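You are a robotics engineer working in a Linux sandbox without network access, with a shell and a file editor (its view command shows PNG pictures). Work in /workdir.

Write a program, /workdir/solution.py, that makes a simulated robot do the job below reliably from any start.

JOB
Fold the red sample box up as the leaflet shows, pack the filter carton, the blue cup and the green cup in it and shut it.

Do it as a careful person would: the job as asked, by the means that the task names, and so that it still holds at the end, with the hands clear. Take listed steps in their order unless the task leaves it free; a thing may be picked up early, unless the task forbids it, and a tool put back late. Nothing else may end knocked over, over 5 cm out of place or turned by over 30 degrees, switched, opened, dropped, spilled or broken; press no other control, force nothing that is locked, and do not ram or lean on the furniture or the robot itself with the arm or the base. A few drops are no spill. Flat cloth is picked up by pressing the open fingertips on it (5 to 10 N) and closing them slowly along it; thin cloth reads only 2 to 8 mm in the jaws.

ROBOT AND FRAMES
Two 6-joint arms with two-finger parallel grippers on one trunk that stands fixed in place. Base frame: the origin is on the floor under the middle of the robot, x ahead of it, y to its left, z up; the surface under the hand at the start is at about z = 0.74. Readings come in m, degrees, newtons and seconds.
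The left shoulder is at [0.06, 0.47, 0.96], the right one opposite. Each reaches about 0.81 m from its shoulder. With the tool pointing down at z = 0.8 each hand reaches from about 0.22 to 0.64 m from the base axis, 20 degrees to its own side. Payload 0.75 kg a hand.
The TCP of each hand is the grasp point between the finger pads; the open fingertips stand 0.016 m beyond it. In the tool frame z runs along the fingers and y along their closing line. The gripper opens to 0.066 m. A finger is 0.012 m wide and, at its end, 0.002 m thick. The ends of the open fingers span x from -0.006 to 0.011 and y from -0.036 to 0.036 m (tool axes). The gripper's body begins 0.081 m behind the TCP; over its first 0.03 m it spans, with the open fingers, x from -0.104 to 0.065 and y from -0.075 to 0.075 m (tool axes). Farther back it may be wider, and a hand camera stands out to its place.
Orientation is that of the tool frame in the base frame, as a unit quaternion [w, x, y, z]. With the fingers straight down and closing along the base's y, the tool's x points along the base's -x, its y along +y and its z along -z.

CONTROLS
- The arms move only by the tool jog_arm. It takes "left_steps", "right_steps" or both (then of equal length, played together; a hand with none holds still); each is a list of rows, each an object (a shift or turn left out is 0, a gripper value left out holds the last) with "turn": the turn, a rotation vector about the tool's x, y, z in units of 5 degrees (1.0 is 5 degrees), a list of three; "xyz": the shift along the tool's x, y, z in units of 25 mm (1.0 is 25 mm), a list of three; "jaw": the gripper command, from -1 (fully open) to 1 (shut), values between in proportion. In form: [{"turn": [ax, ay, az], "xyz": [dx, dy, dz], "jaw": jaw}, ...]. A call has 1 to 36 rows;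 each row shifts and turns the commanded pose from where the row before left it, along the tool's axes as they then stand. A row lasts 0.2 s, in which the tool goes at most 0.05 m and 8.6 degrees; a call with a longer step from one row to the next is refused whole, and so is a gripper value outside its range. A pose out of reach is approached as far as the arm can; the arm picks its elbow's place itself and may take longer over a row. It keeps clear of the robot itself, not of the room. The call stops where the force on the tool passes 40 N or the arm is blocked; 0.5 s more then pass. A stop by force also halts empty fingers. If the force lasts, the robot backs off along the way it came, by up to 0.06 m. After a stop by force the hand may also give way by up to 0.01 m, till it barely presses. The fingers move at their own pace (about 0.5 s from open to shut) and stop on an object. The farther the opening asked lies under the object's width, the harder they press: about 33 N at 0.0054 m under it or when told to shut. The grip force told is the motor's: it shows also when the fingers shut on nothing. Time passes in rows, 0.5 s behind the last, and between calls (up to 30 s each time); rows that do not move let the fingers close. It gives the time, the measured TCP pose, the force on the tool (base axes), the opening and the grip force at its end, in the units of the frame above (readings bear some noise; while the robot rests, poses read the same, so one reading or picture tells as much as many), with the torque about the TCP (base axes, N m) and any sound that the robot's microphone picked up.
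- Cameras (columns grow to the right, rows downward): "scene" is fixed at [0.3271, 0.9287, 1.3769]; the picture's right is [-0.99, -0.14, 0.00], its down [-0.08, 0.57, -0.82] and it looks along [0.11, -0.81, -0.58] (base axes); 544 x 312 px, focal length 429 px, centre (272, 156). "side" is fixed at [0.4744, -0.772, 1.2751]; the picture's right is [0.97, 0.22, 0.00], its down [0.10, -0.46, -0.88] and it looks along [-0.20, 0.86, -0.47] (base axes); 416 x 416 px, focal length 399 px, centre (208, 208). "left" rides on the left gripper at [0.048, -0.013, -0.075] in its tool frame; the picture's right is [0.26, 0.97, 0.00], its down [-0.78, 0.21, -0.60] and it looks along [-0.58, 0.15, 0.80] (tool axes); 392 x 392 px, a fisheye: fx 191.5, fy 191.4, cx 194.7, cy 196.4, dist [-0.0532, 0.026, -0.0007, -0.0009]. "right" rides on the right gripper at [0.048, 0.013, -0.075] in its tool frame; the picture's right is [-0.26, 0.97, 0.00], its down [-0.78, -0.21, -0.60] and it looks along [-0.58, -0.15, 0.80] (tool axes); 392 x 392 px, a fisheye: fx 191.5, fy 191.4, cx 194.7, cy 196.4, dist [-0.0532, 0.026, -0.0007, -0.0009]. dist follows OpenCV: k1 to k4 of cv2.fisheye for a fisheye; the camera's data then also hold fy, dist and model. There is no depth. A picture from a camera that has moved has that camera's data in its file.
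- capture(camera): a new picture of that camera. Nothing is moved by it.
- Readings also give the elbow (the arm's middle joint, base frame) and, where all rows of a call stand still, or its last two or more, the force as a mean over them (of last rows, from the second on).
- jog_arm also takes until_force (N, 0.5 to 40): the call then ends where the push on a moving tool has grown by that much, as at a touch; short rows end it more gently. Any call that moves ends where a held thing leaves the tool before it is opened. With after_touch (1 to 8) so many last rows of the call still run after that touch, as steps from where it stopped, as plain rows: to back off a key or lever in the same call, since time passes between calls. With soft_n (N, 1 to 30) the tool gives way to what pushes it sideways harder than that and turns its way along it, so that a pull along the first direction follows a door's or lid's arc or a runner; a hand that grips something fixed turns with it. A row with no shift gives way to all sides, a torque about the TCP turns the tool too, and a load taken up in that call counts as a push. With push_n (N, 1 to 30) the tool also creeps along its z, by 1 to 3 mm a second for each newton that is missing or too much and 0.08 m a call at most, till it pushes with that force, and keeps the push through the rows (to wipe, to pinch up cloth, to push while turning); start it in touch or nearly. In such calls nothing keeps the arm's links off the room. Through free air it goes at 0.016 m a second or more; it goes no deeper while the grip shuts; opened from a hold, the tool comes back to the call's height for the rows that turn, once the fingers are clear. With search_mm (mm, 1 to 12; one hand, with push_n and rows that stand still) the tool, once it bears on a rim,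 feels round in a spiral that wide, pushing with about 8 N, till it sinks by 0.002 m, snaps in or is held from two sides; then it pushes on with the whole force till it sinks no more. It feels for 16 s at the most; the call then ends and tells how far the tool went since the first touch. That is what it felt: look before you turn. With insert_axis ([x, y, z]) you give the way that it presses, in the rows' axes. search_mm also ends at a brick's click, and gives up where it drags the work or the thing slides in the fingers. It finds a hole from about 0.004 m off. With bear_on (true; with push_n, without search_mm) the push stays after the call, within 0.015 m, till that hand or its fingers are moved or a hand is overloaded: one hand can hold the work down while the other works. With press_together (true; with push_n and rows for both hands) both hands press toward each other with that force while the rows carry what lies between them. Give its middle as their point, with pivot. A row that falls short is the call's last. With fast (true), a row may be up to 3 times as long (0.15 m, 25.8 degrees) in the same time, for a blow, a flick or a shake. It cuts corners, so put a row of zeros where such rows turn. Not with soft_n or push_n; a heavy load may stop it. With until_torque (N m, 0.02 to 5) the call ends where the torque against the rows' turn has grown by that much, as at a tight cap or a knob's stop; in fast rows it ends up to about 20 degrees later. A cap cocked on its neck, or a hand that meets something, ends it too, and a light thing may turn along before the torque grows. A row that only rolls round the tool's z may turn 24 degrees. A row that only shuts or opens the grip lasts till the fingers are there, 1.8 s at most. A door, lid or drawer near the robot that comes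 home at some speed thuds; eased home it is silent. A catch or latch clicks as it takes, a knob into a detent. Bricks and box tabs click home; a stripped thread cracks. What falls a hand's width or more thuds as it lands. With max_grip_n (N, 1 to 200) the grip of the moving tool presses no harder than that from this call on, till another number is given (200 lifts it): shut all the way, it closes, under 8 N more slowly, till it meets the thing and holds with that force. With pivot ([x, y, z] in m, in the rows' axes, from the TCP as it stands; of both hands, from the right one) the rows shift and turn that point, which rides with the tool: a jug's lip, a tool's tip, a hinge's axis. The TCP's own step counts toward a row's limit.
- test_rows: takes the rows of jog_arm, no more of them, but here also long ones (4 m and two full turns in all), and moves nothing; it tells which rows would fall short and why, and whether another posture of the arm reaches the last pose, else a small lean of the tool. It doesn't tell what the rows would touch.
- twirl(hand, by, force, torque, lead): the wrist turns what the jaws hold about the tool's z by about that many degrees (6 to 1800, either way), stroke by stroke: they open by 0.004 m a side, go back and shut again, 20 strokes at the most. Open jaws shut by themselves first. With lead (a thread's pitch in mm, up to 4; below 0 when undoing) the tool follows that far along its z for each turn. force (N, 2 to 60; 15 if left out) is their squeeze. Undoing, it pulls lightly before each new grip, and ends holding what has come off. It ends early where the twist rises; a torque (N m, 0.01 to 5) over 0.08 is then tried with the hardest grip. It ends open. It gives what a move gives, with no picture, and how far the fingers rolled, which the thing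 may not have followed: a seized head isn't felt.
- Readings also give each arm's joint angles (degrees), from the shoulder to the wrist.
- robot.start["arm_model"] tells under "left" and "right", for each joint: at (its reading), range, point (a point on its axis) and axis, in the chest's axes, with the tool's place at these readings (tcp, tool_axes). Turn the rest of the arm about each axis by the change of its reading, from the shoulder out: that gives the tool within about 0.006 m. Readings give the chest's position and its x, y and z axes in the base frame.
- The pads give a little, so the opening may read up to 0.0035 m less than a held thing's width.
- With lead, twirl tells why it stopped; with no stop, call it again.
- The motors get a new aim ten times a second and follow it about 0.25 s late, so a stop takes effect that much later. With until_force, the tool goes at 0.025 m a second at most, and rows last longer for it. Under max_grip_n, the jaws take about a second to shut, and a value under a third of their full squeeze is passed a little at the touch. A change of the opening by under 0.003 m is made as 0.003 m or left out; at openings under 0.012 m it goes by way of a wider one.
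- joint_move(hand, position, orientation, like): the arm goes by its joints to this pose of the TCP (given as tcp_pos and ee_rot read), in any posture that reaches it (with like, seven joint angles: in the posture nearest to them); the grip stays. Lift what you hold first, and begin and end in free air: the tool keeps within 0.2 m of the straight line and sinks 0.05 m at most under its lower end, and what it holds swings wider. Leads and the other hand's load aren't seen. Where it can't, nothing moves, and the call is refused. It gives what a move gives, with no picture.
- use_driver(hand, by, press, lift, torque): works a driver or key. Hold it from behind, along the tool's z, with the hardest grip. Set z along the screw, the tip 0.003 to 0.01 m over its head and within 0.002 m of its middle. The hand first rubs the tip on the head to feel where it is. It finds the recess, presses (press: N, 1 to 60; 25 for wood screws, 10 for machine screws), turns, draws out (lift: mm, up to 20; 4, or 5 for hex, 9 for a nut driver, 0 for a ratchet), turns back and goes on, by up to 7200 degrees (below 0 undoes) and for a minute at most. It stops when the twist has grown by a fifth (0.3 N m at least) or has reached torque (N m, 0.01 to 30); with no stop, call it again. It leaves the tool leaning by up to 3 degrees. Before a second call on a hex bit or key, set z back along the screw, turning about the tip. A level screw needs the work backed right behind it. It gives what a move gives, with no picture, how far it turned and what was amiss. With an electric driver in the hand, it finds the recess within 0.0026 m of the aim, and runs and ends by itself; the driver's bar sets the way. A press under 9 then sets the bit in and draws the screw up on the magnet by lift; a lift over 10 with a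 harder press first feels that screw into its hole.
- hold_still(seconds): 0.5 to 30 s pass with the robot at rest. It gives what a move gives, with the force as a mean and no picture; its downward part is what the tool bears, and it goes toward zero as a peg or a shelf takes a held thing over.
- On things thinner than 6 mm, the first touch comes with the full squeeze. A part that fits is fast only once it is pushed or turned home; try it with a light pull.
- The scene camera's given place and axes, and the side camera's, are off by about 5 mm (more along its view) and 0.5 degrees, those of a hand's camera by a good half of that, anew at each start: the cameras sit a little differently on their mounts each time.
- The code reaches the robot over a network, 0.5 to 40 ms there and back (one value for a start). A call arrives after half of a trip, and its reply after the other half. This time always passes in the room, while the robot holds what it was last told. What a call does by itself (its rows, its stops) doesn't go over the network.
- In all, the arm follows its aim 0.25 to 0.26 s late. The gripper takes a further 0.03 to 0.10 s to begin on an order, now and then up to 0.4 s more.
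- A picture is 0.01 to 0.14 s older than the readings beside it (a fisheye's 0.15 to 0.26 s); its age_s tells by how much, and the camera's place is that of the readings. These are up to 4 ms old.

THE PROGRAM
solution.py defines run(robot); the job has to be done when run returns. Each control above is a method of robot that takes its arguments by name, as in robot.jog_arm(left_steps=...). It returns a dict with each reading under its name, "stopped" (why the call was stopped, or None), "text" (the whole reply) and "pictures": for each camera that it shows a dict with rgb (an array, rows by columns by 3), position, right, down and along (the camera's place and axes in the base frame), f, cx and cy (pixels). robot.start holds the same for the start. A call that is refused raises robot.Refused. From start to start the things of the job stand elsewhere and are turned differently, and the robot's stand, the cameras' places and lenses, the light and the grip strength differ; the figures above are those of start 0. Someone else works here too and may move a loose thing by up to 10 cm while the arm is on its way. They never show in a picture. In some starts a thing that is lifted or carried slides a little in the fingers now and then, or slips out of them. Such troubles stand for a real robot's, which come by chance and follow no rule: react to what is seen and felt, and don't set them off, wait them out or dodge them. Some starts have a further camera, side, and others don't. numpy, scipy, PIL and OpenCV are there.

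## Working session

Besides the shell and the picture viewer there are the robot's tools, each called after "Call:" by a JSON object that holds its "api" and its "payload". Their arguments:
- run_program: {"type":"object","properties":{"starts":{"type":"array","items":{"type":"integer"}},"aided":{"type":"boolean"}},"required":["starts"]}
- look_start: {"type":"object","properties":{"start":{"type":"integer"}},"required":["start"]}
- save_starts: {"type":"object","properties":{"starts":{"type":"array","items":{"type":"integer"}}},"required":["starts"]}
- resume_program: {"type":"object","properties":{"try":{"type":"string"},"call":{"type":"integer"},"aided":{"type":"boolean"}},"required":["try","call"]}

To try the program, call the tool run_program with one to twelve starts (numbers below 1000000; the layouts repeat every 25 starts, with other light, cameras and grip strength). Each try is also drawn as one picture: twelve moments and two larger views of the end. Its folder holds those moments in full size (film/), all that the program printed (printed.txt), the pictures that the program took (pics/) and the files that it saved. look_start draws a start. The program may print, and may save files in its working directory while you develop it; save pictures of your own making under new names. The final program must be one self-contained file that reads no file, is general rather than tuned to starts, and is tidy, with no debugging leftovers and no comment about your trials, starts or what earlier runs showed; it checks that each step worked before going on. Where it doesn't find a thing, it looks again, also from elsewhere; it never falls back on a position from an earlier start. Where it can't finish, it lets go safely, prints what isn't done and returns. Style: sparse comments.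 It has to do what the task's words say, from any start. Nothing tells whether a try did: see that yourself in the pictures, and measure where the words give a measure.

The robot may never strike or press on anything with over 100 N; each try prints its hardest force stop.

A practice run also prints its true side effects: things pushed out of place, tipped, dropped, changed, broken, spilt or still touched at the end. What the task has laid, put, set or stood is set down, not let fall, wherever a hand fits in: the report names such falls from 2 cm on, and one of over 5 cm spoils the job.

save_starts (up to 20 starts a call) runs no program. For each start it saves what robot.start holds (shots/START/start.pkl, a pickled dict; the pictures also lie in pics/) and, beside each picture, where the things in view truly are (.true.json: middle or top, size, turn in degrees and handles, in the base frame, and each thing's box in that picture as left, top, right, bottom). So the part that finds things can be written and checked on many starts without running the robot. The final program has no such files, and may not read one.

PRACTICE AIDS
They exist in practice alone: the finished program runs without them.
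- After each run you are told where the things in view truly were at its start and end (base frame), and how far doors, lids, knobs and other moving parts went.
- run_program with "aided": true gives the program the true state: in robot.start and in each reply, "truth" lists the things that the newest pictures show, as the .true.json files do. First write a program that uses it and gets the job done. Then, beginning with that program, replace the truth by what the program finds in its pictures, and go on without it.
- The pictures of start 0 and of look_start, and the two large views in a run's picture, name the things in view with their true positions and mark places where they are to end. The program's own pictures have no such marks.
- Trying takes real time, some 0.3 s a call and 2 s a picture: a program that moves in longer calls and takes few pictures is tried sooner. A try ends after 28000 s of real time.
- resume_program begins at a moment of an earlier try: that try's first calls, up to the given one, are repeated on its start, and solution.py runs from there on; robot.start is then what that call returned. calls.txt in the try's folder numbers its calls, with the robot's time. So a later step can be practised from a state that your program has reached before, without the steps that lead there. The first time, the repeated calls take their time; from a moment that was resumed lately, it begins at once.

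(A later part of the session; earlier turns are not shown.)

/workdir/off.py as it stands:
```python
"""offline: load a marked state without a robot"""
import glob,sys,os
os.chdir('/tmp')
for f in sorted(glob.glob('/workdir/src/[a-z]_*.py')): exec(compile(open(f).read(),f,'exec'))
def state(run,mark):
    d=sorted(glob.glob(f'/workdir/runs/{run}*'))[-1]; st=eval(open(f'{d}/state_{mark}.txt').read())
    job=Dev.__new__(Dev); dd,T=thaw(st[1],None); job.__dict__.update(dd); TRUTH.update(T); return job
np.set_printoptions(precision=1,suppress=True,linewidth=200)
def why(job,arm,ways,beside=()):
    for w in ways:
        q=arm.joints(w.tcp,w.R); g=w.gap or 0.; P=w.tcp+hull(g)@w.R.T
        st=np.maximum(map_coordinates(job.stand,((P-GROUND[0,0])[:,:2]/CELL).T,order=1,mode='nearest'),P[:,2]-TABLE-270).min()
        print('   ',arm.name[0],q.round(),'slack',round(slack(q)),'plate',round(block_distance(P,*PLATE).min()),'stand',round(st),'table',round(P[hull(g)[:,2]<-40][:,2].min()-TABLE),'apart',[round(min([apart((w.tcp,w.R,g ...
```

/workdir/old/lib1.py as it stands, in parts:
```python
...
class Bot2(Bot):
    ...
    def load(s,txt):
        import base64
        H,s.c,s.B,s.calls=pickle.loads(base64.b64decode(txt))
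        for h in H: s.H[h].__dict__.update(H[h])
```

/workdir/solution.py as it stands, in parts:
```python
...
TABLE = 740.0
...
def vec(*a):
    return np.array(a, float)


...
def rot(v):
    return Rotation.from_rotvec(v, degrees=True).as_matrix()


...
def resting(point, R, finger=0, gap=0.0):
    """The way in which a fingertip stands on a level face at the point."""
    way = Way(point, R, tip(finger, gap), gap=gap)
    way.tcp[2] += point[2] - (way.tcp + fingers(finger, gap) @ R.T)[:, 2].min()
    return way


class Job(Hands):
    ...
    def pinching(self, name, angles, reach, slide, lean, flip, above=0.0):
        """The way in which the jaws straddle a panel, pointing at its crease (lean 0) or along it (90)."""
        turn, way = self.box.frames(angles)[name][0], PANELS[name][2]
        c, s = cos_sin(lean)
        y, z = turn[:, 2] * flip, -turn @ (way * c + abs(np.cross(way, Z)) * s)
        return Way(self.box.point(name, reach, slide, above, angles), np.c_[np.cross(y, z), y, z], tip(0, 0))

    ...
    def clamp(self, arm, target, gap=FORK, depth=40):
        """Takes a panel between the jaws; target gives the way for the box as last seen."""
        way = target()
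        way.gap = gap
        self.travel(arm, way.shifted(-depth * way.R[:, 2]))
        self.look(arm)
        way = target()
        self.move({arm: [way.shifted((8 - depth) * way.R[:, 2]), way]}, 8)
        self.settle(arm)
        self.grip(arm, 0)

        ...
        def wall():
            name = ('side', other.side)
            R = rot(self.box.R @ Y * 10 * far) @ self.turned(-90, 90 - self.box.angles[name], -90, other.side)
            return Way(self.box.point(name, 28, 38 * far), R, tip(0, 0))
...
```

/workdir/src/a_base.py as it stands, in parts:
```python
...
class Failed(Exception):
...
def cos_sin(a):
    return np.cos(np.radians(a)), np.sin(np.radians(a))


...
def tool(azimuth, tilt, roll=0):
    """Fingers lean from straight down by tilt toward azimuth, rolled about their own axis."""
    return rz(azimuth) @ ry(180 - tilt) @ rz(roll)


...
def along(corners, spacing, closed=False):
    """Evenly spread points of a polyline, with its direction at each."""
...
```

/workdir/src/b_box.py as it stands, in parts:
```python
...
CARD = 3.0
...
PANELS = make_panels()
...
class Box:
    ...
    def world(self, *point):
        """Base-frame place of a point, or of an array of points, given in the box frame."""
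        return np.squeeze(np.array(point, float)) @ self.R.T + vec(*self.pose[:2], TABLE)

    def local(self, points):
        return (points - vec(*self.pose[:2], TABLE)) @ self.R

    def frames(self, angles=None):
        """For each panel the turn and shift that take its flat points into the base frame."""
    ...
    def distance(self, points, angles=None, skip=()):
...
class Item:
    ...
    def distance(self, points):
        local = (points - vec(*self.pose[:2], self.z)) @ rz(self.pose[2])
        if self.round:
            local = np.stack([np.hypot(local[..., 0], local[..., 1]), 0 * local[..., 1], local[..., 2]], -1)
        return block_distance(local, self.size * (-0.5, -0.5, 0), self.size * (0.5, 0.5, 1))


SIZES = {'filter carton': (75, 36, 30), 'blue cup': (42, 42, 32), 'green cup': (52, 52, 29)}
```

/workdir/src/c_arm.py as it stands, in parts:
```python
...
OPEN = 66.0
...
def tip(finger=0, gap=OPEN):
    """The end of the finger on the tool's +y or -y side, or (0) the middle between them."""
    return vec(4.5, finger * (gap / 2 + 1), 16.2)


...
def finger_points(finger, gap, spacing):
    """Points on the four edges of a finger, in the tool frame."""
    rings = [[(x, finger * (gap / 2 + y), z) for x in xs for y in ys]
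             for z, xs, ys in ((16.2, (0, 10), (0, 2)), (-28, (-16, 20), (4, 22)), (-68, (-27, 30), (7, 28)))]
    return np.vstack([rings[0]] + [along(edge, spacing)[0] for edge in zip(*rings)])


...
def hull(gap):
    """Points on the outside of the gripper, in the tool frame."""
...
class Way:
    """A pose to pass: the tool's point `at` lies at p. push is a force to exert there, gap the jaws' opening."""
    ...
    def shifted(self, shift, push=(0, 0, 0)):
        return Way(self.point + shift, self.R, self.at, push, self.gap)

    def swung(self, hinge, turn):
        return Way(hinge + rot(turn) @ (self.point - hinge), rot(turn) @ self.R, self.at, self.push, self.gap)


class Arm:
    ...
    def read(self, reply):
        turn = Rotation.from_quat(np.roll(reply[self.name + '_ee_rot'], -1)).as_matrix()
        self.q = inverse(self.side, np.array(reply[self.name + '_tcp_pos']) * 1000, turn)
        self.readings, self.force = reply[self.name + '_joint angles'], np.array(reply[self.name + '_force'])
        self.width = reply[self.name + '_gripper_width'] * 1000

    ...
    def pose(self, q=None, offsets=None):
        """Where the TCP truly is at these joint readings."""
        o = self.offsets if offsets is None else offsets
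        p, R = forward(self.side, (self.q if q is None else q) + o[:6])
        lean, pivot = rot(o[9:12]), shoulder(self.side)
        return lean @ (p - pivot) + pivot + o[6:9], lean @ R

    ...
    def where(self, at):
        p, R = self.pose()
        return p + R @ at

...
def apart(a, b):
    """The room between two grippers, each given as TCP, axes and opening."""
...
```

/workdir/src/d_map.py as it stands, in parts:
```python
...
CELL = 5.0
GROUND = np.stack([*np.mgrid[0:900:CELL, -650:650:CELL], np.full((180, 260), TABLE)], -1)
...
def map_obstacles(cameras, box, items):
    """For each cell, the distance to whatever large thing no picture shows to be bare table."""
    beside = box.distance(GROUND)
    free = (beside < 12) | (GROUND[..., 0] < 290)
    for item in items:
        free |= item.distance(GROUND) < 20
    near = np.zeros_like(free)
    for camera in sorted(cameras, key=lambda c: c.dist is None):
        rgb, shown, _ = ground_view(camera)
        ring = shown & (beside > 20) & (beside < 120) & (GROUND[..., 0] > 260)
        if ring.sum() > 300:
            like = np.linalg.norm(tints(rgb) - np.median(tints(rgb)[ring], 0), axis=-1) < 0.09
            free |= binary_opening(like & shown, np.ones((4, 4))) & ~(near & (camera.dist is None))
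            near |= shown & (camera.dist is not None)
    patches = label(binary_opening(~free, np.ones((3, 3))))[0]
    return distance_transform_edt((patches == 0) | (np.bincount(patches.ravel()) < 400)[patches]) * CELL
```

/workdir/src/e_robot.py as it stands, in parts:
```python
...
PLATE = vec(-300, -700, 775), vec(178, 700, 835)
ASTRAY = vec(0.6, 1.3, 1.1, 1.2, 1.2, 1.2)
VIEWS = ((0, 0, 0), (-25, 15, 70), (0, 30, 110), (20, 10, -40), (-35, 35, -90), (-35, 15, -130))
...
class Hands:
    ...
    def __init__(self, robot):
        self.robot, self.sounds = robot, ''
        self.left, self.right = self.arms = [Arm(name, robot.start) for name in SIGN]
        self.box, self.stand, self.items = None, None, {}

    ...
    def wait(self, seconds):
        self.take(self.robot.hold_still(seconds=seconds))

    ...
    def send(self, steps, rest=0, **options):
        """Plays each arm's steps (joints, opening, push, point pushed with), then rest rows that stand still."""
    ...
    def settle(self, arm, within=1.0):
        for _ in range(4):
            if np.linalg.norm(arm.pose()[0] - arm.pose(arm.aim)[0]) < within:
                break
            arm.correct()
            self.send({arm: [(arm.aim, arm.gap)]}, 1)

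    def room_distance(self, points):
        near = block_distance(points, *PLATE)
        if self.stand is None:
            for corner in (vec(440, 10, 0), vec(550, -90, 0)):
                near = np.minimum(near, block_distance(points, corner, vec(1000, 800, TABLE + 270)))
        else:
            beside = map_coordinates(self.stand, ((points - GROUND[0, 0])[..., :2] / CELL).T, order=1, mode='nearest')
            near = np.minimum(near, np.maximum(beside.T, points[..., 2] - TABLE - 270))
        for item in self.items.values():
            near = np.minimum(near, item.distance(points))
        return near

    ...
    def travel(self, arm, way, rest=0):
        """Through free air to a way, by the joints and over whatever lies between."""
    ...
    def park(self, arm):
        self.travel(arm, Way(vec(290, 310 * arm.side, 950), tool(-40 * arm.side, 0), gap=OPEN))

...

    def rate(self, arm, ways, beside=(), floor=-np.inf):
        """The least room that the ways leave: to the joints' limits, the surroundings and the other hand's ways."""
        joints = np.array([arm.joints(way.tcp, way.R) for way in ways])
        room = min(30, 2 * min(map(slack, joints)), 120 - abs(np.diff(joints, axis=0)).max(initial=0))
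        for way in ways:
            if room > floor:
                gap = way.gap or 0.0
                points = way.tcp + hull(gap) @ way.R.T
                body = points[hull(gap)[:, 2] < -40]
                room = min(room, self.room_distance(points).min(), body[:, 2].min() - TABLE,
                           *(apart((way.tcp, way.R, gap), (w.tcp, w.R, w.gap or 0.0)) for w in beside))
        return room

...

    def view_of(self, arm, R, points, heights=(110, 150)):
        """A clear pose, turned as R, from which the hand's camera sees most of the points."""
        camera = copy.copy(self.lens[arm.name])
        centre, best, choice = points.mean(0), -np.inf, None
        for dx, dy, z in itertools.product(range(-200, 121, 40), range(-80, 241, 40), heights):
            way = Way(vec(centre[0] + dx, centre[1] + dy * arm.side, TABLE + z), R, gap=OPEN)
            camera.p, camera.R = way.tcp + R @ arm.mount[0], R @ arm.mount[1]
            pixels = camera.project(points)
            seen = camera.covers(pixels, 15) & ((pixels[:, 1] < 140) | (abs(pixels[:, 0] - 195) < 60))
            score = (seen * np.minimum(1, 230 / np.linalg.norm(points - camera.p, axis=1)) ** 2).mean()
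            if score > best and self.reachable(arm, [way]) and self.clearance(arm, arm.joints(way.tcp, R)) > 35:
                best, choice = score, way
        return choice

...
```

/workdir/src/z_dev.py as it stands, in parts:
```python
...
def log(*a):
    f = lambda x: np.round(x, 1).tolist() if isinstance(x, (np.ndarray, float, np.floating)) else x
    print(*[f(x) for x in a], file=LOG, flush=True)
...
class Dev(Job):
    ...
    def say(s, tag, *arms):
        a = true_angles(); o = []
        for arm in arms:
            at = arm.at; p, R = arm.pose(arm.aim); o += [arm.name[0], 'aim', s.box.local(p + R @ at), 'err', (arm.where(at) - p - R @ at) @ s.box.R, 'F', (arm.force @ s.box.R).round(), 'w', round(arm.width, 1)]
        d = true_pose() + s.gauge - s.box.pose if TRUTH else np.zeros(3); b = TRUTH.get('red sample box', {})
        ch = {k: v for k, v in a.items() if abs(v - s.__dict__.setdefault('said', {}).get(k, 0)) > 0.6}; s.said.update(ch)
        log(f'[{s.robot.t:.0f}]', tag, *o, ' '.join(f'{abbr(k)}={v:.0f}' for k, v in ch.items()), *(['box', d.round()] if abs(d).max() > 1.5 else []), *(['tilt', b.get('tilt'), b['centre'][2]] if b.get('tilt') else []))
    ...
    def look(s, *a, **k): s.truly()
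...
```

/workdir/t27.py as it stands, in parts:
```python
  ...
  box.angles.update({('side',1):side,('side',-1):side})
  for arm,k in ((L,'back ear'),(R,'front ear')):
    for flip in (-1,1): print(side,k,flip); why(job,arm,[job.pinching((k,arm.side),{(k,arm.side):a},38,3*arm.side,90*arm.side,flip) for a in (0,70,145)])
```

```bash
cd /workdir && cp src/g_job.py old/g_job_056.py && cp src/e_robot.py old/e_robot_056.py && cat > src/g_job.py <<'EOF'


# ---------------------------------------------------------------- ways of touching the box

FORK = 30.0
LEANS = (-50, -75, -25, -100), (15, 25, 35, 45), (0, 90, -90)


def fingers(finger, gap):
    return np.vstack([finger_points(f, gap, 2) for f in ((finger,) if finger else (1, -1))])


def resting(point, R, finger=0, gap=0.0):
    """The way in which a fingertip stands on a level face at the point."""
    way = Way(point, R, tip(finger, gap), gap=gap)
    way.tcp[2] += point[2] - (way.tcp + fingers(finger, gap) @ R.T)[:, 2].min()
    return way


class Handling(Hands):
    def turned(self, azimuth, tilt, roll=0, side=1):
        return tool(self.box.pose[2] + azimuth * side, tilt, roll * side)

    def against(self, name, angles, R, finger, gap, reach, slide=0.0, push=0.0):
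        """The way in which a finger pushes on the outer face of a panel, or (push below 0) stays that far off it."""
        turn, shift = self.box.frames(angles)[name]
        point = self.box.point(name, reach, slide, -CARD / 2, angles)
        way = Way(point, R, tip(finger, gap), turn[:, 2] * max(push, 0), float(gap))
        flat, outline = (way.tcp + fingers(finger, way.gap) @ R.T - shift) @ turn, PANELS[name][3]
        over = ((flat[:, :2] > outline.min(0)) & (flat[:, :2] < outline.max(0))).all(1)
        way.tcp -= turn[:, 2] * (flat[over, 2].max(initial=0) + max(-push, 0))
        return way

    def pinching(self, name, angles, reach, slide, lean, flip, above=0.0):
        """The way in which the jaws straddle a panel, pointing at its crease (lean 0) or along it (90)."""
        turn, way = self.box.frames(angles)[name][0], PANELS[name][2]
        c, s = cos_sin(lean)
        y, z = turn[:, 2] * flip, -turn @ (way * c + abs(np.cross(way, Z)) * s)
        return Way(self.box.point(name, reach, slide, above, angles), np.c_[np.cross(y, z), y, z], tip(0, 0))

    def wedge(self, back, lid, reach, turn, gap):
        """The way in which one fingertip bears on the lid while the jaws, turned off its plane, span the flap."""
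        angles = {'back': back, 'lid': lid}
        outward, _, inward = self.box.frames(angles)['lid'][0].T
        c, s = cos_sin(turn)
        y = inward * c + outward * s
        z = rot(y * -15) @ (inward * s - outward * c)
        return Way(self.box.point('lid', reach, -30, -CARD / 2, angles), np.c_[np.cross(y, z), y, z],
                   vec(4.5, -gap / 2, 16.2), gap=float(gap))

    def side_grip(self):
        return self.pinching(('side', -1), {}, 28, 0, 0, -1)

    def front_grip(self):
        return self.pinching('front', {'front': 90}, 15, 50, 0, 1, 2.8)

    def pressing(self, arm, spots, beside=(), moves=(np.zeros(3),)):
        """The way to press on one of the spots that leaves most room, also after these changes of the box's pose."""
        def plan(spot, azimuth, tilt, roll):
            R = tool(azimuth * arm.side, tilt, roll * arm.side)
            return [resting(Box(*self.box.pose + move).world(*spot), R) for move in moves]
        return plan(*self.choose(arm, plan, spots, *LEANS, beside=beside, clear=len(moves) == 1))[0]

    def press(self, arm, way, force):
        arm.holding = way
        self.travel(arm, way.shifted(Z * 20))
        self.move({arm: [way.shifted(Z * 3)]}, 6)
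        self.settle(arm, 1.5)
        self.move({arm: [way.shifted(0, -Z * force)]}, 3)

    def release(self, *arms, height=40):
        ways = {arm: Way(*arm.pose(arm.aim)) for arm in arms}
        self.move({arm: [way, way.shifted(height * Z)] for arm, way in ways.items()}, 8)

    def grip(self, arm, gap, force=200):
        self.send({arm: [(arm.aim, gap, arm.push, arm.at)]}, 2, max_grip_n=force)

    def clamp(self, arm, target, *unsure, depth=40, thick=1.8):
        """Takes a panel between the jaws; target gives the way for the box as last seen."""
        for _ in range(3):
            before = target()
            before.gap = FORK
            self.travel(arm, before.shifted(-depth * before.R[:, 2]))
            self.look(*unsure)
            way = target()
            if np.linalg.norm(way.tcp - before.tcp) < 15:
                break
        self.move({arm: [way.shifted((8 - depth) * way.R[:, 2]), way]}, 8)
        self.settle(arm)
        self.grip(arm, 0)
        self.say('clamped', arm)
        if abs(arm.width - thick) > 1.3:
            raise Failed('the jaws missed the card')

    def unclamp(self, arm, depth=40):
        self.grip(arm, 24)
        p, R = arm.pose(arm.aim)
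        self.move({arm: [Way(p - depth * R[:, 2], R)]})

    def slide(self, arm, grip, pose):
        """Slides the box to the pose by the wall in the jaws."""
        start, ways = self.box.pose, []
        for t in np.linspace(0, 1, 6)[1:]:
            self.box.pose = start + (pose - start) * t
            ways.append(grip())
        self.move({arm: ways}, 8)
        self.settle(arm)
        self.move({arm: [ways[-1].shifted(0, -5 * Z)]})


# ---------------------------------------------------------------- the job

# Where the box is worked on: within both arms' reach, with the lid turned away from the leaflet.
FOR_SIDES, FOR_FRONT, FOR_BACK = vec(335, -130, -10), vec(370, -70, -45), vec(330, -60, -50)
FOR_FAR_WING, FOR_FLAP, FOR_PACKING, FOR_LID = vec(305, -70, -78), vec(365, -80, -45), vec(325, -30, -55), vec(380, -70, -35)
PLACES = {'filter carton': (12, 44), 'blue cup': (-8, 0), 'green cup': (8, -50)}
# front wall, its tool's azimuth and tilt, reach and slide on the inner wall
RAISING = ((12, -90, 50, 26, 75), (25, -80, 45, 28, 72), (40, -60, 38, 30, 66), (55, -40, 30, 33, 58),
           (70, -20, 24, 36, 50), (80, 0, 20, 37, 44), (90, 0, 20, 37, 44))
# front wall, wall top, inner wall, tool's tilt, opening, reach, push
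ROLLING = ((70, 2, 2, 20, 50, 40, 2), (90, 9, 8, 20, 50, 40, 6), (90, 22, 12, 20, 50, 40, 6), (86, 42, 14, 20, 50, 40, 5),
           (84, 62, 16, 20, 50, 40, 4), (84, 82, 22, 18, 50, 41, 4), (87, 90, 32, 10, 47, 42, 4), (90, 95, 42, 0, 43, 43, 3),
           (90, 95, 50, 0, 38, 43, 3), (90, 95, 58, 0, 33, 43, 3), (90, 95, 64, 0, 28, 43, 3))


class Job(Handling):
    def drag_blank(self):
        change = FOR_SIDES - self.box.pose
        moves = [change * share for share in ((0, 0, 0), (0, 0.5, 0.5), (0.3, 1, 1), (1, 1, 1))]
        ways = {}
        for arm in self.arms:
            spots = [(x, y * arm.side, CARD) for x, y in ((0, 110), (45, 110), (90, 110), (-45, 110))]
            ways[arm] = self.pressing(arm, spots, list(ways.values()), moves)
            self.travel(arm, ways[arm].shifted(30 * Z))
        self.move({arm: [way.shifted(3 * Z), way.shifted(0, -12 * Z)] for arm, way in ways.items()}, 5)
        self.move({arm: [Way(Box(*self.box.pose + move).world(self.box.local(way.point)), way.R, way.at, -12 * Z)
                         for move in moves[1:]] for arm, way in ways.items()}, 8)
        self.box.pose = FOR_SIDES.copy()
        self.say('dragged', *self.arms)
        self.release(*self.arms)
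        self.look()

    def sweeping(self, arm, start):
        name, R = ('side', arm.side), self.turned(-90, 20, -90, arm.side)
        return [self.against(name, {name: a}, R, arm.side, FORK, np.interp(a, (20, 60), (44, 40)), push=5)
                for a in np.linspace(start, 140, 9)]

    def scoop(self, arm):
        """Raises a flat side by friction: a fingertip pushes hard on its edge and follows it up."""
        box, other, name = self.box, self.other(arm), ('side', arm.side)

        def edge():
            return resting(box.world(0, 142 * arm.side, 0), self.turned(-90, 20, -90, arm.side), arm.side, FORK)
        inward = box.R @ Y * -arm.side
        self.travel(arm, edge().shifted(20 * Z - 6 * inward))
        self.look()
        start, force = edge(), 15 * inward
        self.move({arm: [start.shifted(4 * Z - 5 * inward)]}, 6)
        self.settle(arm, 1.5)
        self.move({arm: [start.shifted(-5 * inward, -5 * Z)]}, 3)
        table = Z * (arm.where(start.at)[2] - start.point[2])
        self.move({arm: [start.shifted(table, -3 * Z), start.shifted(table, force - 3 * Z)],
                   other: [other.holding.shifted(0, -18 * Z - force * k) for k in (0, 0.5)]}, 3, 1)
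        self.say('push', arm, other)
        slip = (arm.where(start.at) - start.point) * (1, 1, 0) + table
        hinge, ways = box.point(name, 0), []
        for angle in range(0, 45, 4):
            turn = rot(np.cross(Z, inward) * angle)
            ways.append(Way(hinge + slip + turn @ (start.point - hinge), start.R, start.at,
                            turn @ (force + Z * min(5, angle / 2))))
        self.move({arm: ways}, 3)
        self.say('lifted', arm)
        self.move({arm: [ways[-1].shifted(0)], other: [other.holding.shifted(0, -15 * Z)]}, 5)
        self.move({arm: [start.shifted(Z * (ways[-1].point[2] - TABLE) - 6 * inward),
                         start.shifted(table + 5 * Z - 6 * inward)]}, 7)
        box.angles[name] = 20.0
        self.look(name)

    def fold_side(self, arm):
        name, other = ('side', arm.side), self.other(arm)
        spots = [(0, y * other.side, CARD) for y in (30, 45, 15)]
        self.press(other, self.pressing(other, spots, self.sweeping(arm, 20)[::2]), 15)
        if self.box.angles[name] < 10:
            self.scoop(arm)
        else:
            self.travel(arm, self.sweeping(arm, self.box.angles[name])[0].shifted(self.box.R @ Y * 25 * arm.side))
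        self.say('scooped', arm)
        if self.box.angles[name] < 10:
            raise Failed('the side slipped off the fingertip')
        ways = self.sweeping(arm, self.box.angles[name])
        self.move({arm: ways}, 5)
        self.say('over', arm)
        self.wait(10)
        self.move({arm: [self.against(name, {name: a}, ways[0].R, arm.side, FORK, reach, push=push)
                         for a, reach, push in ((120, 40, 0), (100, 40, 0), (80, 40, -8), (80, 80, -10))]}, 8)
        self.release(other, height=60)
        self.box.angles[name] = 79.0
        self.look(name)

    def ear_pushing(self, name, arm, azimuth, tilt, roll):
        R, start = tool(azimuth * arm.side, tilt, roll * arm.side), self.box.angles[name]
        stops = [(start, -10), *((a, 2) for a in np.linspace(start, 148, 7)), (120, 0), (100, 0), (85, -8)]
        return [self.against(name, {name: a}, R, 0, 0, 36, 0, push) for a, push in stops]

    def fold_ear(self, name, arm):
        other, far = self.other(arm), 1 if name[0] == 'front ear' else -1
        option = self.choose(arm, lambda *o: self.ear_pushing(name, arm, *o)[:8:2], LEANS[0], (0, 10, 20), LEANS[2])
        ways = self.ear_pushing(name, arm, *option)
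        spots = [(x * far, y * other.side, CARD) for x, y in ((20, 35), (0, 45), (95, 40), (95, 10), (20, 10))]
        self.back_off(arm)
        self.press(other, self.pressing(other, spots, ways[:8:2]), 15)
        self.travel(arm, ways[0].shifted(45 * Z))
        self.look(('side', name[1]))
        ways = self.ear_pushing(name, arm, *option)
        self.move({arm: ways[:8]}, 7)
        self.say('over', arm, other)
        self.wait(10)
        self.move({arm: ways[8:] + [ways[-1].shifted(50 * Z)]}, 10)
        self.release(other, height=60)
        self.box.angles[name] = 84.0
        self.look(name)

    def raising(self):
        return [self.against('inner', {'front': front, 'top': 3, 'inner': 3}, self.turned(azimuth, tilt, -90), 1, OPEN,
                             reach, slide, 3) for front, azimuth, tilt, reach, slide in RAISING]

    def rolling(self, stops=ROLLING):
        return [self.against('inner', {'front': front, 'top': top, 'inner': inner}, self.turned(0, tilt, -90), -1, gap,
                             reach, 44, push) for front, top, inner, tilt, gap, reach, push in stops]

    def hold_base(self):
        spots = [(x, y, CARD) for x, y in ((25, -40), (10, -40), (25, -25), (35, -55))]
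        self.press(self.right, self.pressing(self.right, spots, self.raising()[::3] + self.rolling()[::3]), 20)

    def under_front(self):
        return resting(self.box.world(-145, 74, 3), self.turned(-90, 50, -90), 1, OPEN)

    def raise_front(self):
        """The right hand tips the box, so that a left finger gets under the front wall and can push it up."""
        left, right, box = self.left, self.right, self.box
        self.park(left)
        self.clamp(right, self.side_grip, ('side', -1))
        self.slide(right, self.side_grip, FOR_FRONT)
        outside = box.R @ Y * 30 + 3 * Z
        self.travel(left, self.under_front().shifted(outside + 20 * Z))
        self.look()
        level = Way(*right.pose(right.aim))
        self.move({left: [self.under_front().shifted(outside)], right: [level.swung(box.world(272, 0, 0), box.R @ Y * 4.5)]}, 5)
        self.settle(left, 1.5)
        self.move({left: [self.under_front()]}, 5)
        self.move({right: [level]}, 5)
        self.unclamp(right)
        self.say('under', left)
        self.hold_base()
        self.look()
        self.move({left: self.raising()}, 5)
        self.say('raised', left, right)
        self.wait(3)
        self.move({left: [self.against('inner', {'front': front}, self.turned(0, 20, -90), 1, OPEN, reach, 44, push)
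                          for front, reach, push in ((70, 37, 0), (52, 40, -8), (52, 75, -8))]})
        box.angles['front'] = 52.0
        self.look('front')

    def roll_in(self):
        """Rolls the inner wall over and pinches it to the front wall."""
        left, right, box = self.left, self.right, self.box
        front, top, inner = (box.angles[name] for name in ('front', 'top', 'inner'))
        start = self.rolling([(front, top, inner, 20, 50, 40, -10)])[0]
        self.travel(left, start.shifted(25 * Z))
        self.move({left: [start]})
        for way in self.rolling([stop for stop in ROLLING if sum(stop[:3]) > front + top + inner]):
            self.move({left: [way], right: [right.holding.shifted(0, -20 * Z - 0.7 * way.push * (1, 1, 0))]}, 4)
            self.say('roll', left)
        self.grip(left, 0)
        self.say('pinched', left)

    def rock(self):
        """Shears the pinched walls against each other, which drives the tabs down."""
        for tilt in (7, -2, 7, -2):
            way = Way(self.box.world(-65.6, 44, 9), self.turned(0, tilt, -90), tip(1, self.left.width), gap=0)
            self.move({self.left: [way]}, rest=2)
            self.say('rock', self.left)

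    def latch(self):
        left, right, box = self.left, self.right, self.box
        self.sounds = ''
        self.roll_in()
        self.rock()
        self.release(right, height=70)
        if 'click' not in self.sounds:
            box.angles.update(front=90, top=70, inner=110)
            spots = [(-60, y, 54) for y in (-45, -60, -30)]
            self.press(right, self.pressing(right, spots, [Way(*left.pose(left.aim), gap=14.0)]), 22)
            for _ in range(3):
                self.say('pressed', left, right)
                self.grip(left, 14)
                self.say('eased', left, right)
                if 'click' in self.sounds:
                    break
                self.grip(left, 0)
                self.rock()
            self.release(right)
        self.unclamp(left, 60)
        box.angles.update({'front': 90, 'top': 81, 'inner': 99, ('side', 1): 89, ('side', -1): 89,
                           ('front ear', 1): 90, ('front ear', -1): 90})
        self.park(right)
        self.look('inner')

    def hold_front(self, pose):
        if self.left.width > 12:
            self.clamp(self.left, self.front_grip, depth=55, thick=8.3)
        self.slide(self.left, self.front_grip, pose)

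    def back_raising(self, lean, flip):
        ways = [self.pinching('flap', {'back': back}, 24, -45, lean, flip) for back in (0, 10, 20, 30, 45, 60, 75, 90)]
        return self.pitched(ways)

    def pitched(self, ways):
        hinge = self.box.world(-65.5, 0, 0)
        return [way.swung(hinge, self.box.R @ Y * -pitch) for way, pitch in zip(ways, (16, 12, 6, 0, 0, 0, 0, 0))]

    def raise_back(self):
        """The left hand tips the box, so that the right can take the flap and swing the back wall up by it."""
        left, right = self.left, self.right
        self.hold_front(FOR_BACK)
        option = self.choose(right, self.back_raising, (-30, -45, -15), (1, -1), beside=[self.front_grip()])
        start = self.back_raising(*option)[0]
        start.gap = 56.0
        self.travel(right, start.shifted(-40 * start.R[:, 2]))
        self.look('back')
        ways, holds = self.back_raising(*option), self.pitched([Way(*left.pose(left.aim))] * 8)
        self.move({left: holds[:1]})
        self.move({right: ways[:1]}, 8)
        self.grip(right, 0)
        self.say('clamped', right)
        self.move({left: holds[1:], right: ways[1:]}, 10)
        self.say('up', right)
        self.wait(8)
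        self.move({right: ways[-2:-4:-1]})
        self.unclamp(right)
        self.box.angles['back'] = 40.0
        self.look('back')

    def wing_twisting(self, side, lean, flip, back):
        name, start = ('wing', side), self.box.angles['back']
        return [self.pinching(name, {name: a, 'back': start + (back - start) * min(a / 80, 1)}, 36, 30, lean, flip)
                for a in np.linspace(self.box.angles[name], 145, 9)]

    def fold_wing(self, side):
        name, right = ('wing', side), self.right
        self.park(right)
        self.hold_front(FOR_BACK if side < 0 else FOR_FAR_WING)
        option = self.choose(right, lambda *o: self.wing_twisting(side, *o), (60, 70), (1, -1), (55, 70, 88),
                             beside=[self.front_grip()])
        self.clamp(right, lambda: self.wing_twisting(side, *option)[0], 'back', name)
        ways = self.wing_twisting(side, *option)
        self.move({right: ways[1:]})
        self.say('over', right)
        self.wait(12)
        self.move({right: ways[-2:-5:-1]})
        self.unclamp(right)
        self.box.angles[name] = 85.0
        self.look('back', name)

    def flap_twisting(self, lean, flip):
        back, lid, flap = (self.box.angles[name] for name in ('back', 'lid', 'flap'))
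        return [self.pinching('flap', {'back': back + (30 - back) * t, 'lid': lid, 'flap': flap + (118 - flap) * t},
                              24, -30, lean, flip) for t in np.linspace(0, 1, 7)]

    def fold_flap(self):
        right = self.right
        self.park(right)
        self.hold_front(FOR_FLAP)
        option = self.choose(right, self.flap_twisting, (-30, -45, -15), (1, -1), beside=[self.front_grip()])
        self.clamp(right, lambda: self.flap_twisting(*option)[0], 'back', 'flap')
        ways = self.flap_twisting(*option)
        self.move({right: ways[1:]})
        self.say('over', right)
        self.wait(8)
        self.move({right: ways[-2:-4:-1]})
        self.unclamp(right)
        self.box.angles['flap'] = 65.0
        self.look('back', 'flap')

    def wedging(self):
        back, lid = self.box.angles['back'], self.box.angles['lid']
        start = self.wedge(back, lid, 100, 0, OPEN)
        off = start.R[:, 1] * -8
        return [start.shifted(off - 45 * start.R[:, 2]), start.shifted(off), start,
                self.wedge(max(back, 60), max(lid, 4), 102, 22, OPEN), self.wedge(78, max(lid, 7), 105, 44, 60)]

    def lid_pressing(self, lid, push, azimuth, tilt, roll):
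        return self.against('lid', {'back': 90, 'lid': lid}, self.turned(azimuth, tilt, roll), 0, 0, 80, 50, push)

    def shut(self):
        """The right hand squeezes flap and lid to a wedge and carries it over; the left then presses the lid home."""
        left, right, box = self.left, self.right, self.box
        self.park(right)
        self.hold_front(FOR_LID)
        self.travel(right, self.wedging()[0])
        self.look('back', 'lid', 'flap')
        self.move({right: self.wedging()[1:]}, 6)
        lid = max(box.angles['lid'], 7)
        self.move({right: [self.wedge(78, lid, *stop) for stop in
                           ((105, 44, 44), (102, 38, 39), (99, 31, 34), (96, 24, 28), (93, 18, 22))]}, 1.5, 2)
        self.say('wedged', right)
        self.move({right: [self.wedge(88, max(lid, 16), 93, 18, 22)]}, 6)
        self.unclamp(left, 55)
        box.angles.update(back=88, lid=max(lid, 16), flap=130)
        self.park(left)
        self.say('alone', right)
        self.move({right: [self.wedge(90, lid, 93, 18, 22) for lid in (30, 45, 60, 76)]}, 6)
        self.settle(right)
        self.say('down', right)
        box.angles.update(back=90, lid=76)
        wedge = Way(*right.pose(right.aim), gap=22.0)
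        option = self.choose(left, lambda *o: [self.lid_pressing(a, 0, *o) for a in (75, 90)],
                             (-70, -90, -110), (40, 30), (0, 90, -90), beside=[wedge])
        self.travel(left, self.lid_pressing(76, -30, *option))
        self.look('lid')
        self.move({left: [self.lid_pressing(box.angles['lid'], push, *option) for push in (0, 3)]}, 5)
        self.grip(right, 28)
        wedge.gap = None
        self.move({right: [wedge.shifted(-60 * wedge.R[:, 2])]}, 5)
        self.say('let go', left)
        self.move({left: [self.lid_pressing(a, 2, *option) for a in (84, 90)]}, 3)
        self.settle(left)
        self.say('home', left)
        self.release(left)
        box.angles.update(lid=90, flap=90)
        self.look('lid')

    def grasping(self, item, azimuth, tilt, roll):
        """The way in which the open jaws stand round an item; the carton is taken across its width."""
        R = tool(azimuth if item.round else item.pose[2] + 180 * round((azimuth - item.pose[2]) / 180), tilt, roll)
        return Way(vec(*item.pose[:2], item.z + (7 if item.round else 13)), R, tip(0, 0), gap=OPEN)

    def carry(self, arm, name, start, end, height):
        item = self.items.pop(name)
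        self.move({arm: [start]}, 8)
        self.settle(arm)
        self.grip(arm, 0, 10)
        self.say('got', arm)
        start.gap = end.gap = None
        self.carrying = True
        try:
            self.move({arm: [start.shifted(height * Z), end.shifted(height * Z)]}, 14)
            self.settle(arm)
            self.move({arm: [end]}, 6)
        finally:
            self.carrying = False
        self.say('down', arm)
        self.grip(arm, min(arm.width + 12, OPEN))
        self.move({arm: [end.shifted(-65 * end.R[:, 2])]})
        self.items[name] = item
EOF
python3 - <<'EOF'
s=open('/workdir/src/e_robot.py').read()
a=s.index("    def rate("); b=s.index("    def view_of")
s=s[:a]+'''    def rate(self, arm, ways, beside=(), clear=False, floor=-np.inf):
        """The least room that the ways leave to the joints' limits, the surroundings, the other hand and (clear) the box."""
        joints = np.array([arm.joints(way.tcp, way.R) for way in ways])
        room = min(30, 2 * min(map(slack, joints)), 120 - abs(np.diff(joints, axis=0)).max(initial=0))
        for way in ways:
            if room > floor:
                gap = way.gap or 0.0
                points = way.tcp + hull(gap) @ way.R.T
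                room = min(room, self.room_distance(points).min(), points[hull(gap)[:, 2] < -40, 2].min() - TABLE,
                           *(apart((way.tcp, way.R, gap), (w.tcp, w.R, w.gap or 0.0)) for w in beside))
                if clear:
                    room = min(room, self.box.distance(points[points[:, 2] > way.point[2] + 20]).min() + 12)
        return room

    def choose(self, arm, plan, *options, beside=(), clear=False):
        """Of the plan's options, each in order of preference, those that leave most room."""
        best, choice = -np.inf, None
        for index in sorted(itertools.product(*(range(len(o)) for o in options)), key=sum):
            values = [o[i] for o, i in zip(options, index)]
            if 30 - sum(index) > best:
                room = self.rate(arm, plan(*values), beside, clear, best + sum(index)) - sum(index)
                if room > best:
                    best, choice, self.room = room, values, room + sum(index)
        log('choice', arm.name, choice, self.room)
        return choice

'''+s[b:]
a=s.index("        if self.stand is None:"); b=s.index("        for item in self.items.values():")
s=s[:a]+'''        beside = map_coordinates(self.obstacles, ((points - GROUND[0, 0])[..., :2] / CELL).T, order=1, mode='nearest')
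        near = np.minimum(near, np.maximum(beside.T, points[..., 2] - TABLE - TALL))
'''+s[b:]
s=s.replace("self.box, self.stand, self.items = None, None, {}","self.box, self.obstacles, self.items = None, None, {}").replace("ASTRAY =","TALL = 270.0\nASTRAY =")
open('/workdir/src/e_robot.py','w').write(s)
s=open('/workdir/src/d_map.py').read()
s=s.replace("free = (beside < 12) | (GROUND[..., 0] < 290)","free = (beside < 12) | (GROUND[..., 0] < 290) | (abs(GROUND[..., 1]) > 430)")
open('/workdir/src/d_map.py','w').write(s)
EOF
sed -i 's/job.stand/job.obstacles/g' off.py
cat > t28.py <<'EOF'
from off import *
job=state('017','cal'); job.items={}
import off; off.log=lambda *a:None
maps=pickle.load(open('/tmp/maps.pkl','rb')); U=np.min(list(maps.values()),0); job.obstacles=distance_transform_edt((U>0)|(abs(GROUND[...,1])>430))*CELL
box=job.box; L,R=job.arms
for a in job.arms: a.offsets*=0
def clear(*states):
    r=30
    for st in states or [{}]:
        P=np.vstack([along(np.c_[PANELS[k][3],np.zeros(len(PANELS[k][3]))],20,True)[0]@Rk.T+t for k,(Rk,t) in box.frames(st).items() if k]); r=min(r,job.room_distance(P).min())
    return r
def ch(*a,**k): o=job.choose(*a,**k); return job.room,o
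def pr(*a,**k): job.pressing(*a,**k); return job.room
SI={('side',1):79,('side',-1):79}; EA={**SI,**{(k,s):85 for k in ('front ear','back ear') for s in (1,-1)}}; FR={**EA,('side',1):89,('side',-1):89,'front':90,'top':81,'inner':99}
BA={**FR,'back':40}; WI={**BA,('wing',1):85,('wing',-1):85}; FL={**WI,'flap':65}
def at(p,A): box.pose=vec(*p); box.angles=dict.fromkeys(PANELS,0.); box.angles.update(A)
def sides():
    yield clear({},{('side',1):45,('side',-1):45},SI)
    for a in (L,R):
        W=[resting(box.world(0,148*a.side,0),job.turned(-90,20,-90,a.side),a.side,FORK)]+job.sweeping(a,20)[::2]; yield job.rate(a,W); yield pr(job.other(a),[(0,-y*a.side,3) for y in (30,45,15)],W)
def ears(pairs=((('front ear',1),L),(('back ear',-1),R),(('front ear',-1),R),(('back ear',1),R),(('back ear',1),L))):
    for name,a in pairs:
        r,o=ch(a,lambda *o:job.ear_pushing(name,a,*o)[:8:2],LEANS[0],(0,10,20),LEANS[2]); yield r; far=1 if name[0]=='front ear' else -1
        yield pr(job.other(a),[(x*far,-y*a.side,3) for x,y in ((20,35),(0,45),(95,40),(95,10),(20,10))],job.ear_pushing(name,a,*o)[:8:2])
def front():
    yield clear({},{'front':20},{'front':35}); U=[job.under_front().shifted(box.R@Y*30),job.under_front()]
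    yield job.rate(L,U+job.raising())+0; yield job.rate(L,job.rolling()); yield job.rate(R,[job.side_grip()],U)
    yield pr(R,[(x,y,3) for x,y in ((25,-40),(10,-40),(25,-25),(35,-55))],job.raising()[::3]+job.rolling()[::3])
    box.angles.update(FR); yield pr(R,[(-60,y,54) for y in (-45,-60,-30)],job.rolling()[-1:]); yield job.rate(L,[job.front_grip()])
def back():
    yield clear(); H=[job.front_grip()]; yield job.rate(L,job.pitched(H*8)[::3])
    def plan(*o): w=job.back_raising(*o); w[0].gap=56.; return [w[0].shifted(-40*w[0].R[:,2])]+w
    yield ch(R,plan,(-30,-45,-15),(1,-1),beside=H)[0]
def app(w): return [w[0].shifted(-40*w[0].R[:,2])]+w
def wing(sd):
    yield clear(); H=[job.front_grip()]; yield job.rate(L,H); yield ch(R,lambda *o:app(job.wing_twisting(sd,*o)),(60,70),(1,-1),(55,70,88),beside=H)[0]
def flap():
    yield clear(); H=[job.front_grip()]; yield job.rate(L,H); yield ch(R,lambda *o:app(job.flap_twisting(*o)),(-30,-45,-15),(1,-1),beside=H)[0]
def lid():
    yield clear(); H=[job.front_grip()]; yield job.rate(L,H); yield job.rate(R,job.wedging()+[job.wedge(78,7,93,18,22),job.wedge(88,16,93,18,22)],H)
    W=[job.wedge(90,l,93,18,22) for l in (30,45,60,76)]; W+=[W[-1].shifted(-60*W[-1].R[:,2])]; yield job.rate(R,W)
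    yield ch(L,lambda *o:[job.lid_pressing(a,0,*o) for a in (75,90)],(-70,-90,-110),(40,30),(0,90,-90),beside=W[-2:])[0]
ST=dict(sides=(sides,{},FOR_SIDES),ears=(ears,SI,FOR_SIDES),front=(front,EA,FOR_FRONT),back=(back,FR,FOR_BACK),wingR=(lambda:wing(-1),BA,FOR_BACK),wingL=(lambda:wing(1),BA,FOR_FAR_WING),flap=(flap,WI,FOR_FLAP),lid=(lid,FL,FOR_LID))
def search(k,d=(-20,0,20),e=(-30,0,30),g=(-10,0,10),n=4,p0=None):
    f,A,p=ST[k]; res=[]; p=p if p0 is None else vec(*p0)
    for o in itertools.product(d,e,g):
        at(p+o,A); r=[]
        for v in f():
            r.append(v)
            if v<0: break
        res.append((min(r)+sum(r)/200,p+o,r))
    for m,p,r in sorted(res,key=lambda r:-r[0])[:n]: print('   ',k,p,np.round(r))
if __name__=='__main__':
    for k,(f,A,p) in ST.items(): at(p,A); print(k,p,np.round(list(f())))
EOF
time python3 t28.py
```

```text
sides [ 335. -130.  -10.] [22. 14. 30. 10. 20.]
ears [ 335. -130.  -10.] [26. 30. 30. 12. 10. 13. 25. -5. -4. 20.]
front [370. -70. -45.] [24.  0. 17. 30. 17. 27. 21.]
back [330. -60. -50.] [30. 28.  0.]
wingR [330. -60. -50.] [30. 30.  0.]
wingL [305. -70. -78.] [23. 24. 13.]
flap [365. -80. -45.] [30. 18.  0.]
lid [380. -70. -35.] [ 30.  21.  19. -11.   4.]
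real	0m3.548s
user	0m3.575s
sys	0m0.092s
```

```bash
cd /workdir && cat > t29.py <<'EOF'
from t28 import *
import t28
ST['ears']=(lambda:ears(((('front ear',1),L),(('back ear',-1),R),(('front ear',-1),R),(('back ear',1),R))),SI,FOR_SIDES)
search(sys.argv[1],(-30,-15,0,15),(-40,-20,0,20,40),(-15,-7,0,7,15),3)
EOF
nproc; for k in sides ears front back wingR wingL flap lid; do python3 t29.py $k > /tmp/s_$k.txt & done; wait; cat /tmp/s_*.txt
```

```text
2
    back [330. -60. -57.] [30. 30.  0.]
    back [330. -40. -65.] [30. 30.  0.]
    back [330. -40. -57.] [30. 30.  0.]
    ears [ 350. -170.  -10.] [20. 30. 25. 18. 15. 11. 30. 13.]
    ears [ 350. -170.  -17.] [22. 30. 30. 18. 11.  8. 30. 18.]
    ears [ 350. -170.    5.] [15. 30. 30. 12. 20. 12. 30.  7.]
    flap [335. -40. -38.] [30. 30. 27.]
    flap [350. -40. -38.] [30. 30. 26.]
    flap [365. -60. -38.] [30. 27. 20.]
    front [370. -90. -30.] [15. 18. 11. 28. 17. 30. 15.]
    front [370. -70. -30.] [ 8. 16. 20. 30. 17. 30. 24.]
    front [385. -90. -30.] [16.  7.  7. 30. 17. 30. 11.]
    lid [395. -30. -42.] [30. 30. 28.  0.  0.]
    lid [395. -50. -42.] [30. 23. 30.  0.  0.]
    lid [395. -70. -42.] [30. 15. 20.  0.  0.]
    sides [ 335. -130.   -3.] [20. 19. 30. 19. 20.]
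    sides [ 320. -130.   -3.] [17. 23. 30. 16. 25.]
    sides [ 320. -150.    5.] [14. 18. 30. 28. 21.]
    wingL [305. -30. -78.] [23. 30. 26.]
    wingL [305. -50. -78.] [23. 30. 24.]
    wingL [320. -50. -78.] [30. 28. 21.]
    wingR [330. -20. -57.] [30 30 30]
    wingR [345. -20. -57.] [30 30 30]
    wingR [315. -20. -50.] [24. 30. 26.]
```

```bash
cd /workdir && cat > t30.py <<'EOF'
from t28 import *
at(FOR_BACK,FR)
for o in ((-30,1),(-45,1),(-30,-1)): w=job.back_raising(*o); print(o); why(job,R,app(w)[::2],[job.front_grip()])
at(FOR_LID,FL); why(job,R,job.wedging()); W=[job.wedge(90,l,93,18,22) for l in (30,45,60,76)]; W+=[W[-1].shifted(-60*W[-1].R[:,2])]; print(); why(job,R,W)
for o in ((-70,40,0),(-90,30,0),(-90,30,90),(-90,30,-90)): why(job,L,[job.lid_pressing(76,0,*o)],W[-2:])
for k,(f,A,p) in ST.items():
    out=[]
    for i,m in maps.items():
        job.obstacles=distance_transform_edt((m>0)|(abs(GROUND[...,1])>430))*CELL; at(p,A); out.append(round(min(list(f())[:8])))
    print(k,out)
EOF
python3 t30.py
```

```text
(-30, 1)
    r [ -6.  45.  97.  69.  88. -62.] slack 19 plate 233 stand 0 table 43 apart [268]
    r [ -0.  40. 102.  72.  80. -64.] slack 24 plate 222 stand 0 table 52 apart [224]
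    r [  2.  36. 106.  70.  73. -66.] slack 28 plate 213 stand 0 table 62 apart [214]
    r [ 21.   8. 119.  55.  45. -49.] slack 31 plate 191 stand 51 table 185 apart [153]
    r [ 53.   1. 117. -12.  34.  22.] slack 20 plate 157 stand 189 table 234 apart [77]
(-45, 1)
    r [ -8.  40. 113.  83.  81. -75.] slack 24 plate 197 stand 0 table 36 apart [262]
    r [ -1.  37. 116.  88.  74. -77.] slack 27 plate 197 stand 0 table 46 apart [221]
    r [  1.  33. 119.  89.  67. -82.] slack 31 plate 188 stand 0 table 54 apart [211]
    r [ 21.   4. 131.  86.  35. -78.] slack 19 plate 166 stand 59 table 169 apart [151]
    r [ 56.  -3. 129. -47.  15.  57.] slack 1 plate 131 stand 189 table 211 apart [84]
(-30, -1)
    r [ -7.  44. 100.  69.  88. 116.] slack 20 plate 174 stand 0 table 41 apart [267]
    r [ -1.  40. 105.  72.  80. 115.] slack 24 plate 164 stand 0 table 51 apart [223]
    r [  2.  35. 108.  71.  72. 112.] slack 29 plate 156 stand 0 table 60 apart [214]
    r [ 20.   7. 121.  56.  44. 130.] slack 29 plate 144 stand 49 table 181 apart [153]
    r [  54.   -0.  119.  -13.   33. -157.] slack 11 plate 129 stand 189 table 222 apart [82]
    r [ 12.  55.  48.  47. 100. -37.] slack 9 plate 325 stand 44 table 133 apart [99]
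    r [ 15.  53.  57.  47.  93. -40.] slack 11 plate 300 stand 51 table 105 apart [99]
    r [ 16.  52.  58.  48.  92. -40.] slack 12 plate 296 stand 49 table 111 apart [99]
    r [ 20.  41.  69.  47.  88. -38.] slack 23 plate 269 stand 48 table 152 apart [99]
    r [ 24.  36.  77.  50.  84. -37.] slack 28 plate 241 stand 59 table 169 apart [99]

    r [ 55.  21.  97. -16.  48.   8.] slack 34 plate 133 stand 122 table 173 apart [99]
    r [ 65.  26.  97. -37.  51.  29.] slack 37 plate 85 stand 136 table 143 apart [99]
    r [ 72.  34.  95. -53.  60.  43.] slack 30 plate 40 stand 157 table 97 apart [99]
    r [ 77.  45.  91. -64.  72.  52.] slack 19 plate 20 stand 177 table 41 apart [99]
    r [ 84.  42.  89. -60.  78.  50.] slack 22 plate -11 stand 222 table 71 apart [99]
    l [-44.  46.  73. -47.  50.  89.] slack 18 plate 166 stand 1 table 103 apart [33]
    l [-46.  55.  51. -31.  71.  89.] slack 9 plate 181 stand 0 table 116 apart [46]
    l [ -45.   54.   54.  -32.   70. -180.] slack -12 plate 160 stand 0 table 109 apart [30]
    l [-45.  56.  49. -31.  72.  -1.] slack 8 plate 194 stand 0 table 109 apart [59]
sides [10, 10, 10, 10, 10, 10, 10, 10, 10, 10, 10, 10, 10, 10, 10, 10, 10, 10, 10, 10]
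ears [6, 6, 6, 6, 6, 6, 6, 6, 6, 6, -5, 6, 6, 6, 6, 6, 6, 6, 6, -5]
front [17, 17, 17, 17, 17, 17, 17, 0, 17, 17, 5, 17, 17, 17, 17, 17, 17, 17, 17, 0]
back [0, 28, 28, 28, 28, 28, 0, 28, 28, 28, 28, 28, 28, 28, 28, 28, 28, 28, 28, 28]
wingR [0, 30, 30, 30, 30, 30, 30, 30, 30, 30, 30, 30, 30, 30, 30, 30, 30, 30, 30, 30]
wingL [13, 23, 23, 23, 23, 23, 23, 23, 23, 23, 23, 23, 23, 23, 23, 23, 23, 23, 23, 23]
flap [0, 18, 18, 18, 18, 18, 2, 18, 18, 18, 18, 18, 18, 18, 18, 18, 18, 18, 18, 18]
lid [-11, -11, -11, -11, -11, -11, -11, -11, -11, -11, -11, -11, -11, -11, -11, -11, -11, -11, -11, -11]
```

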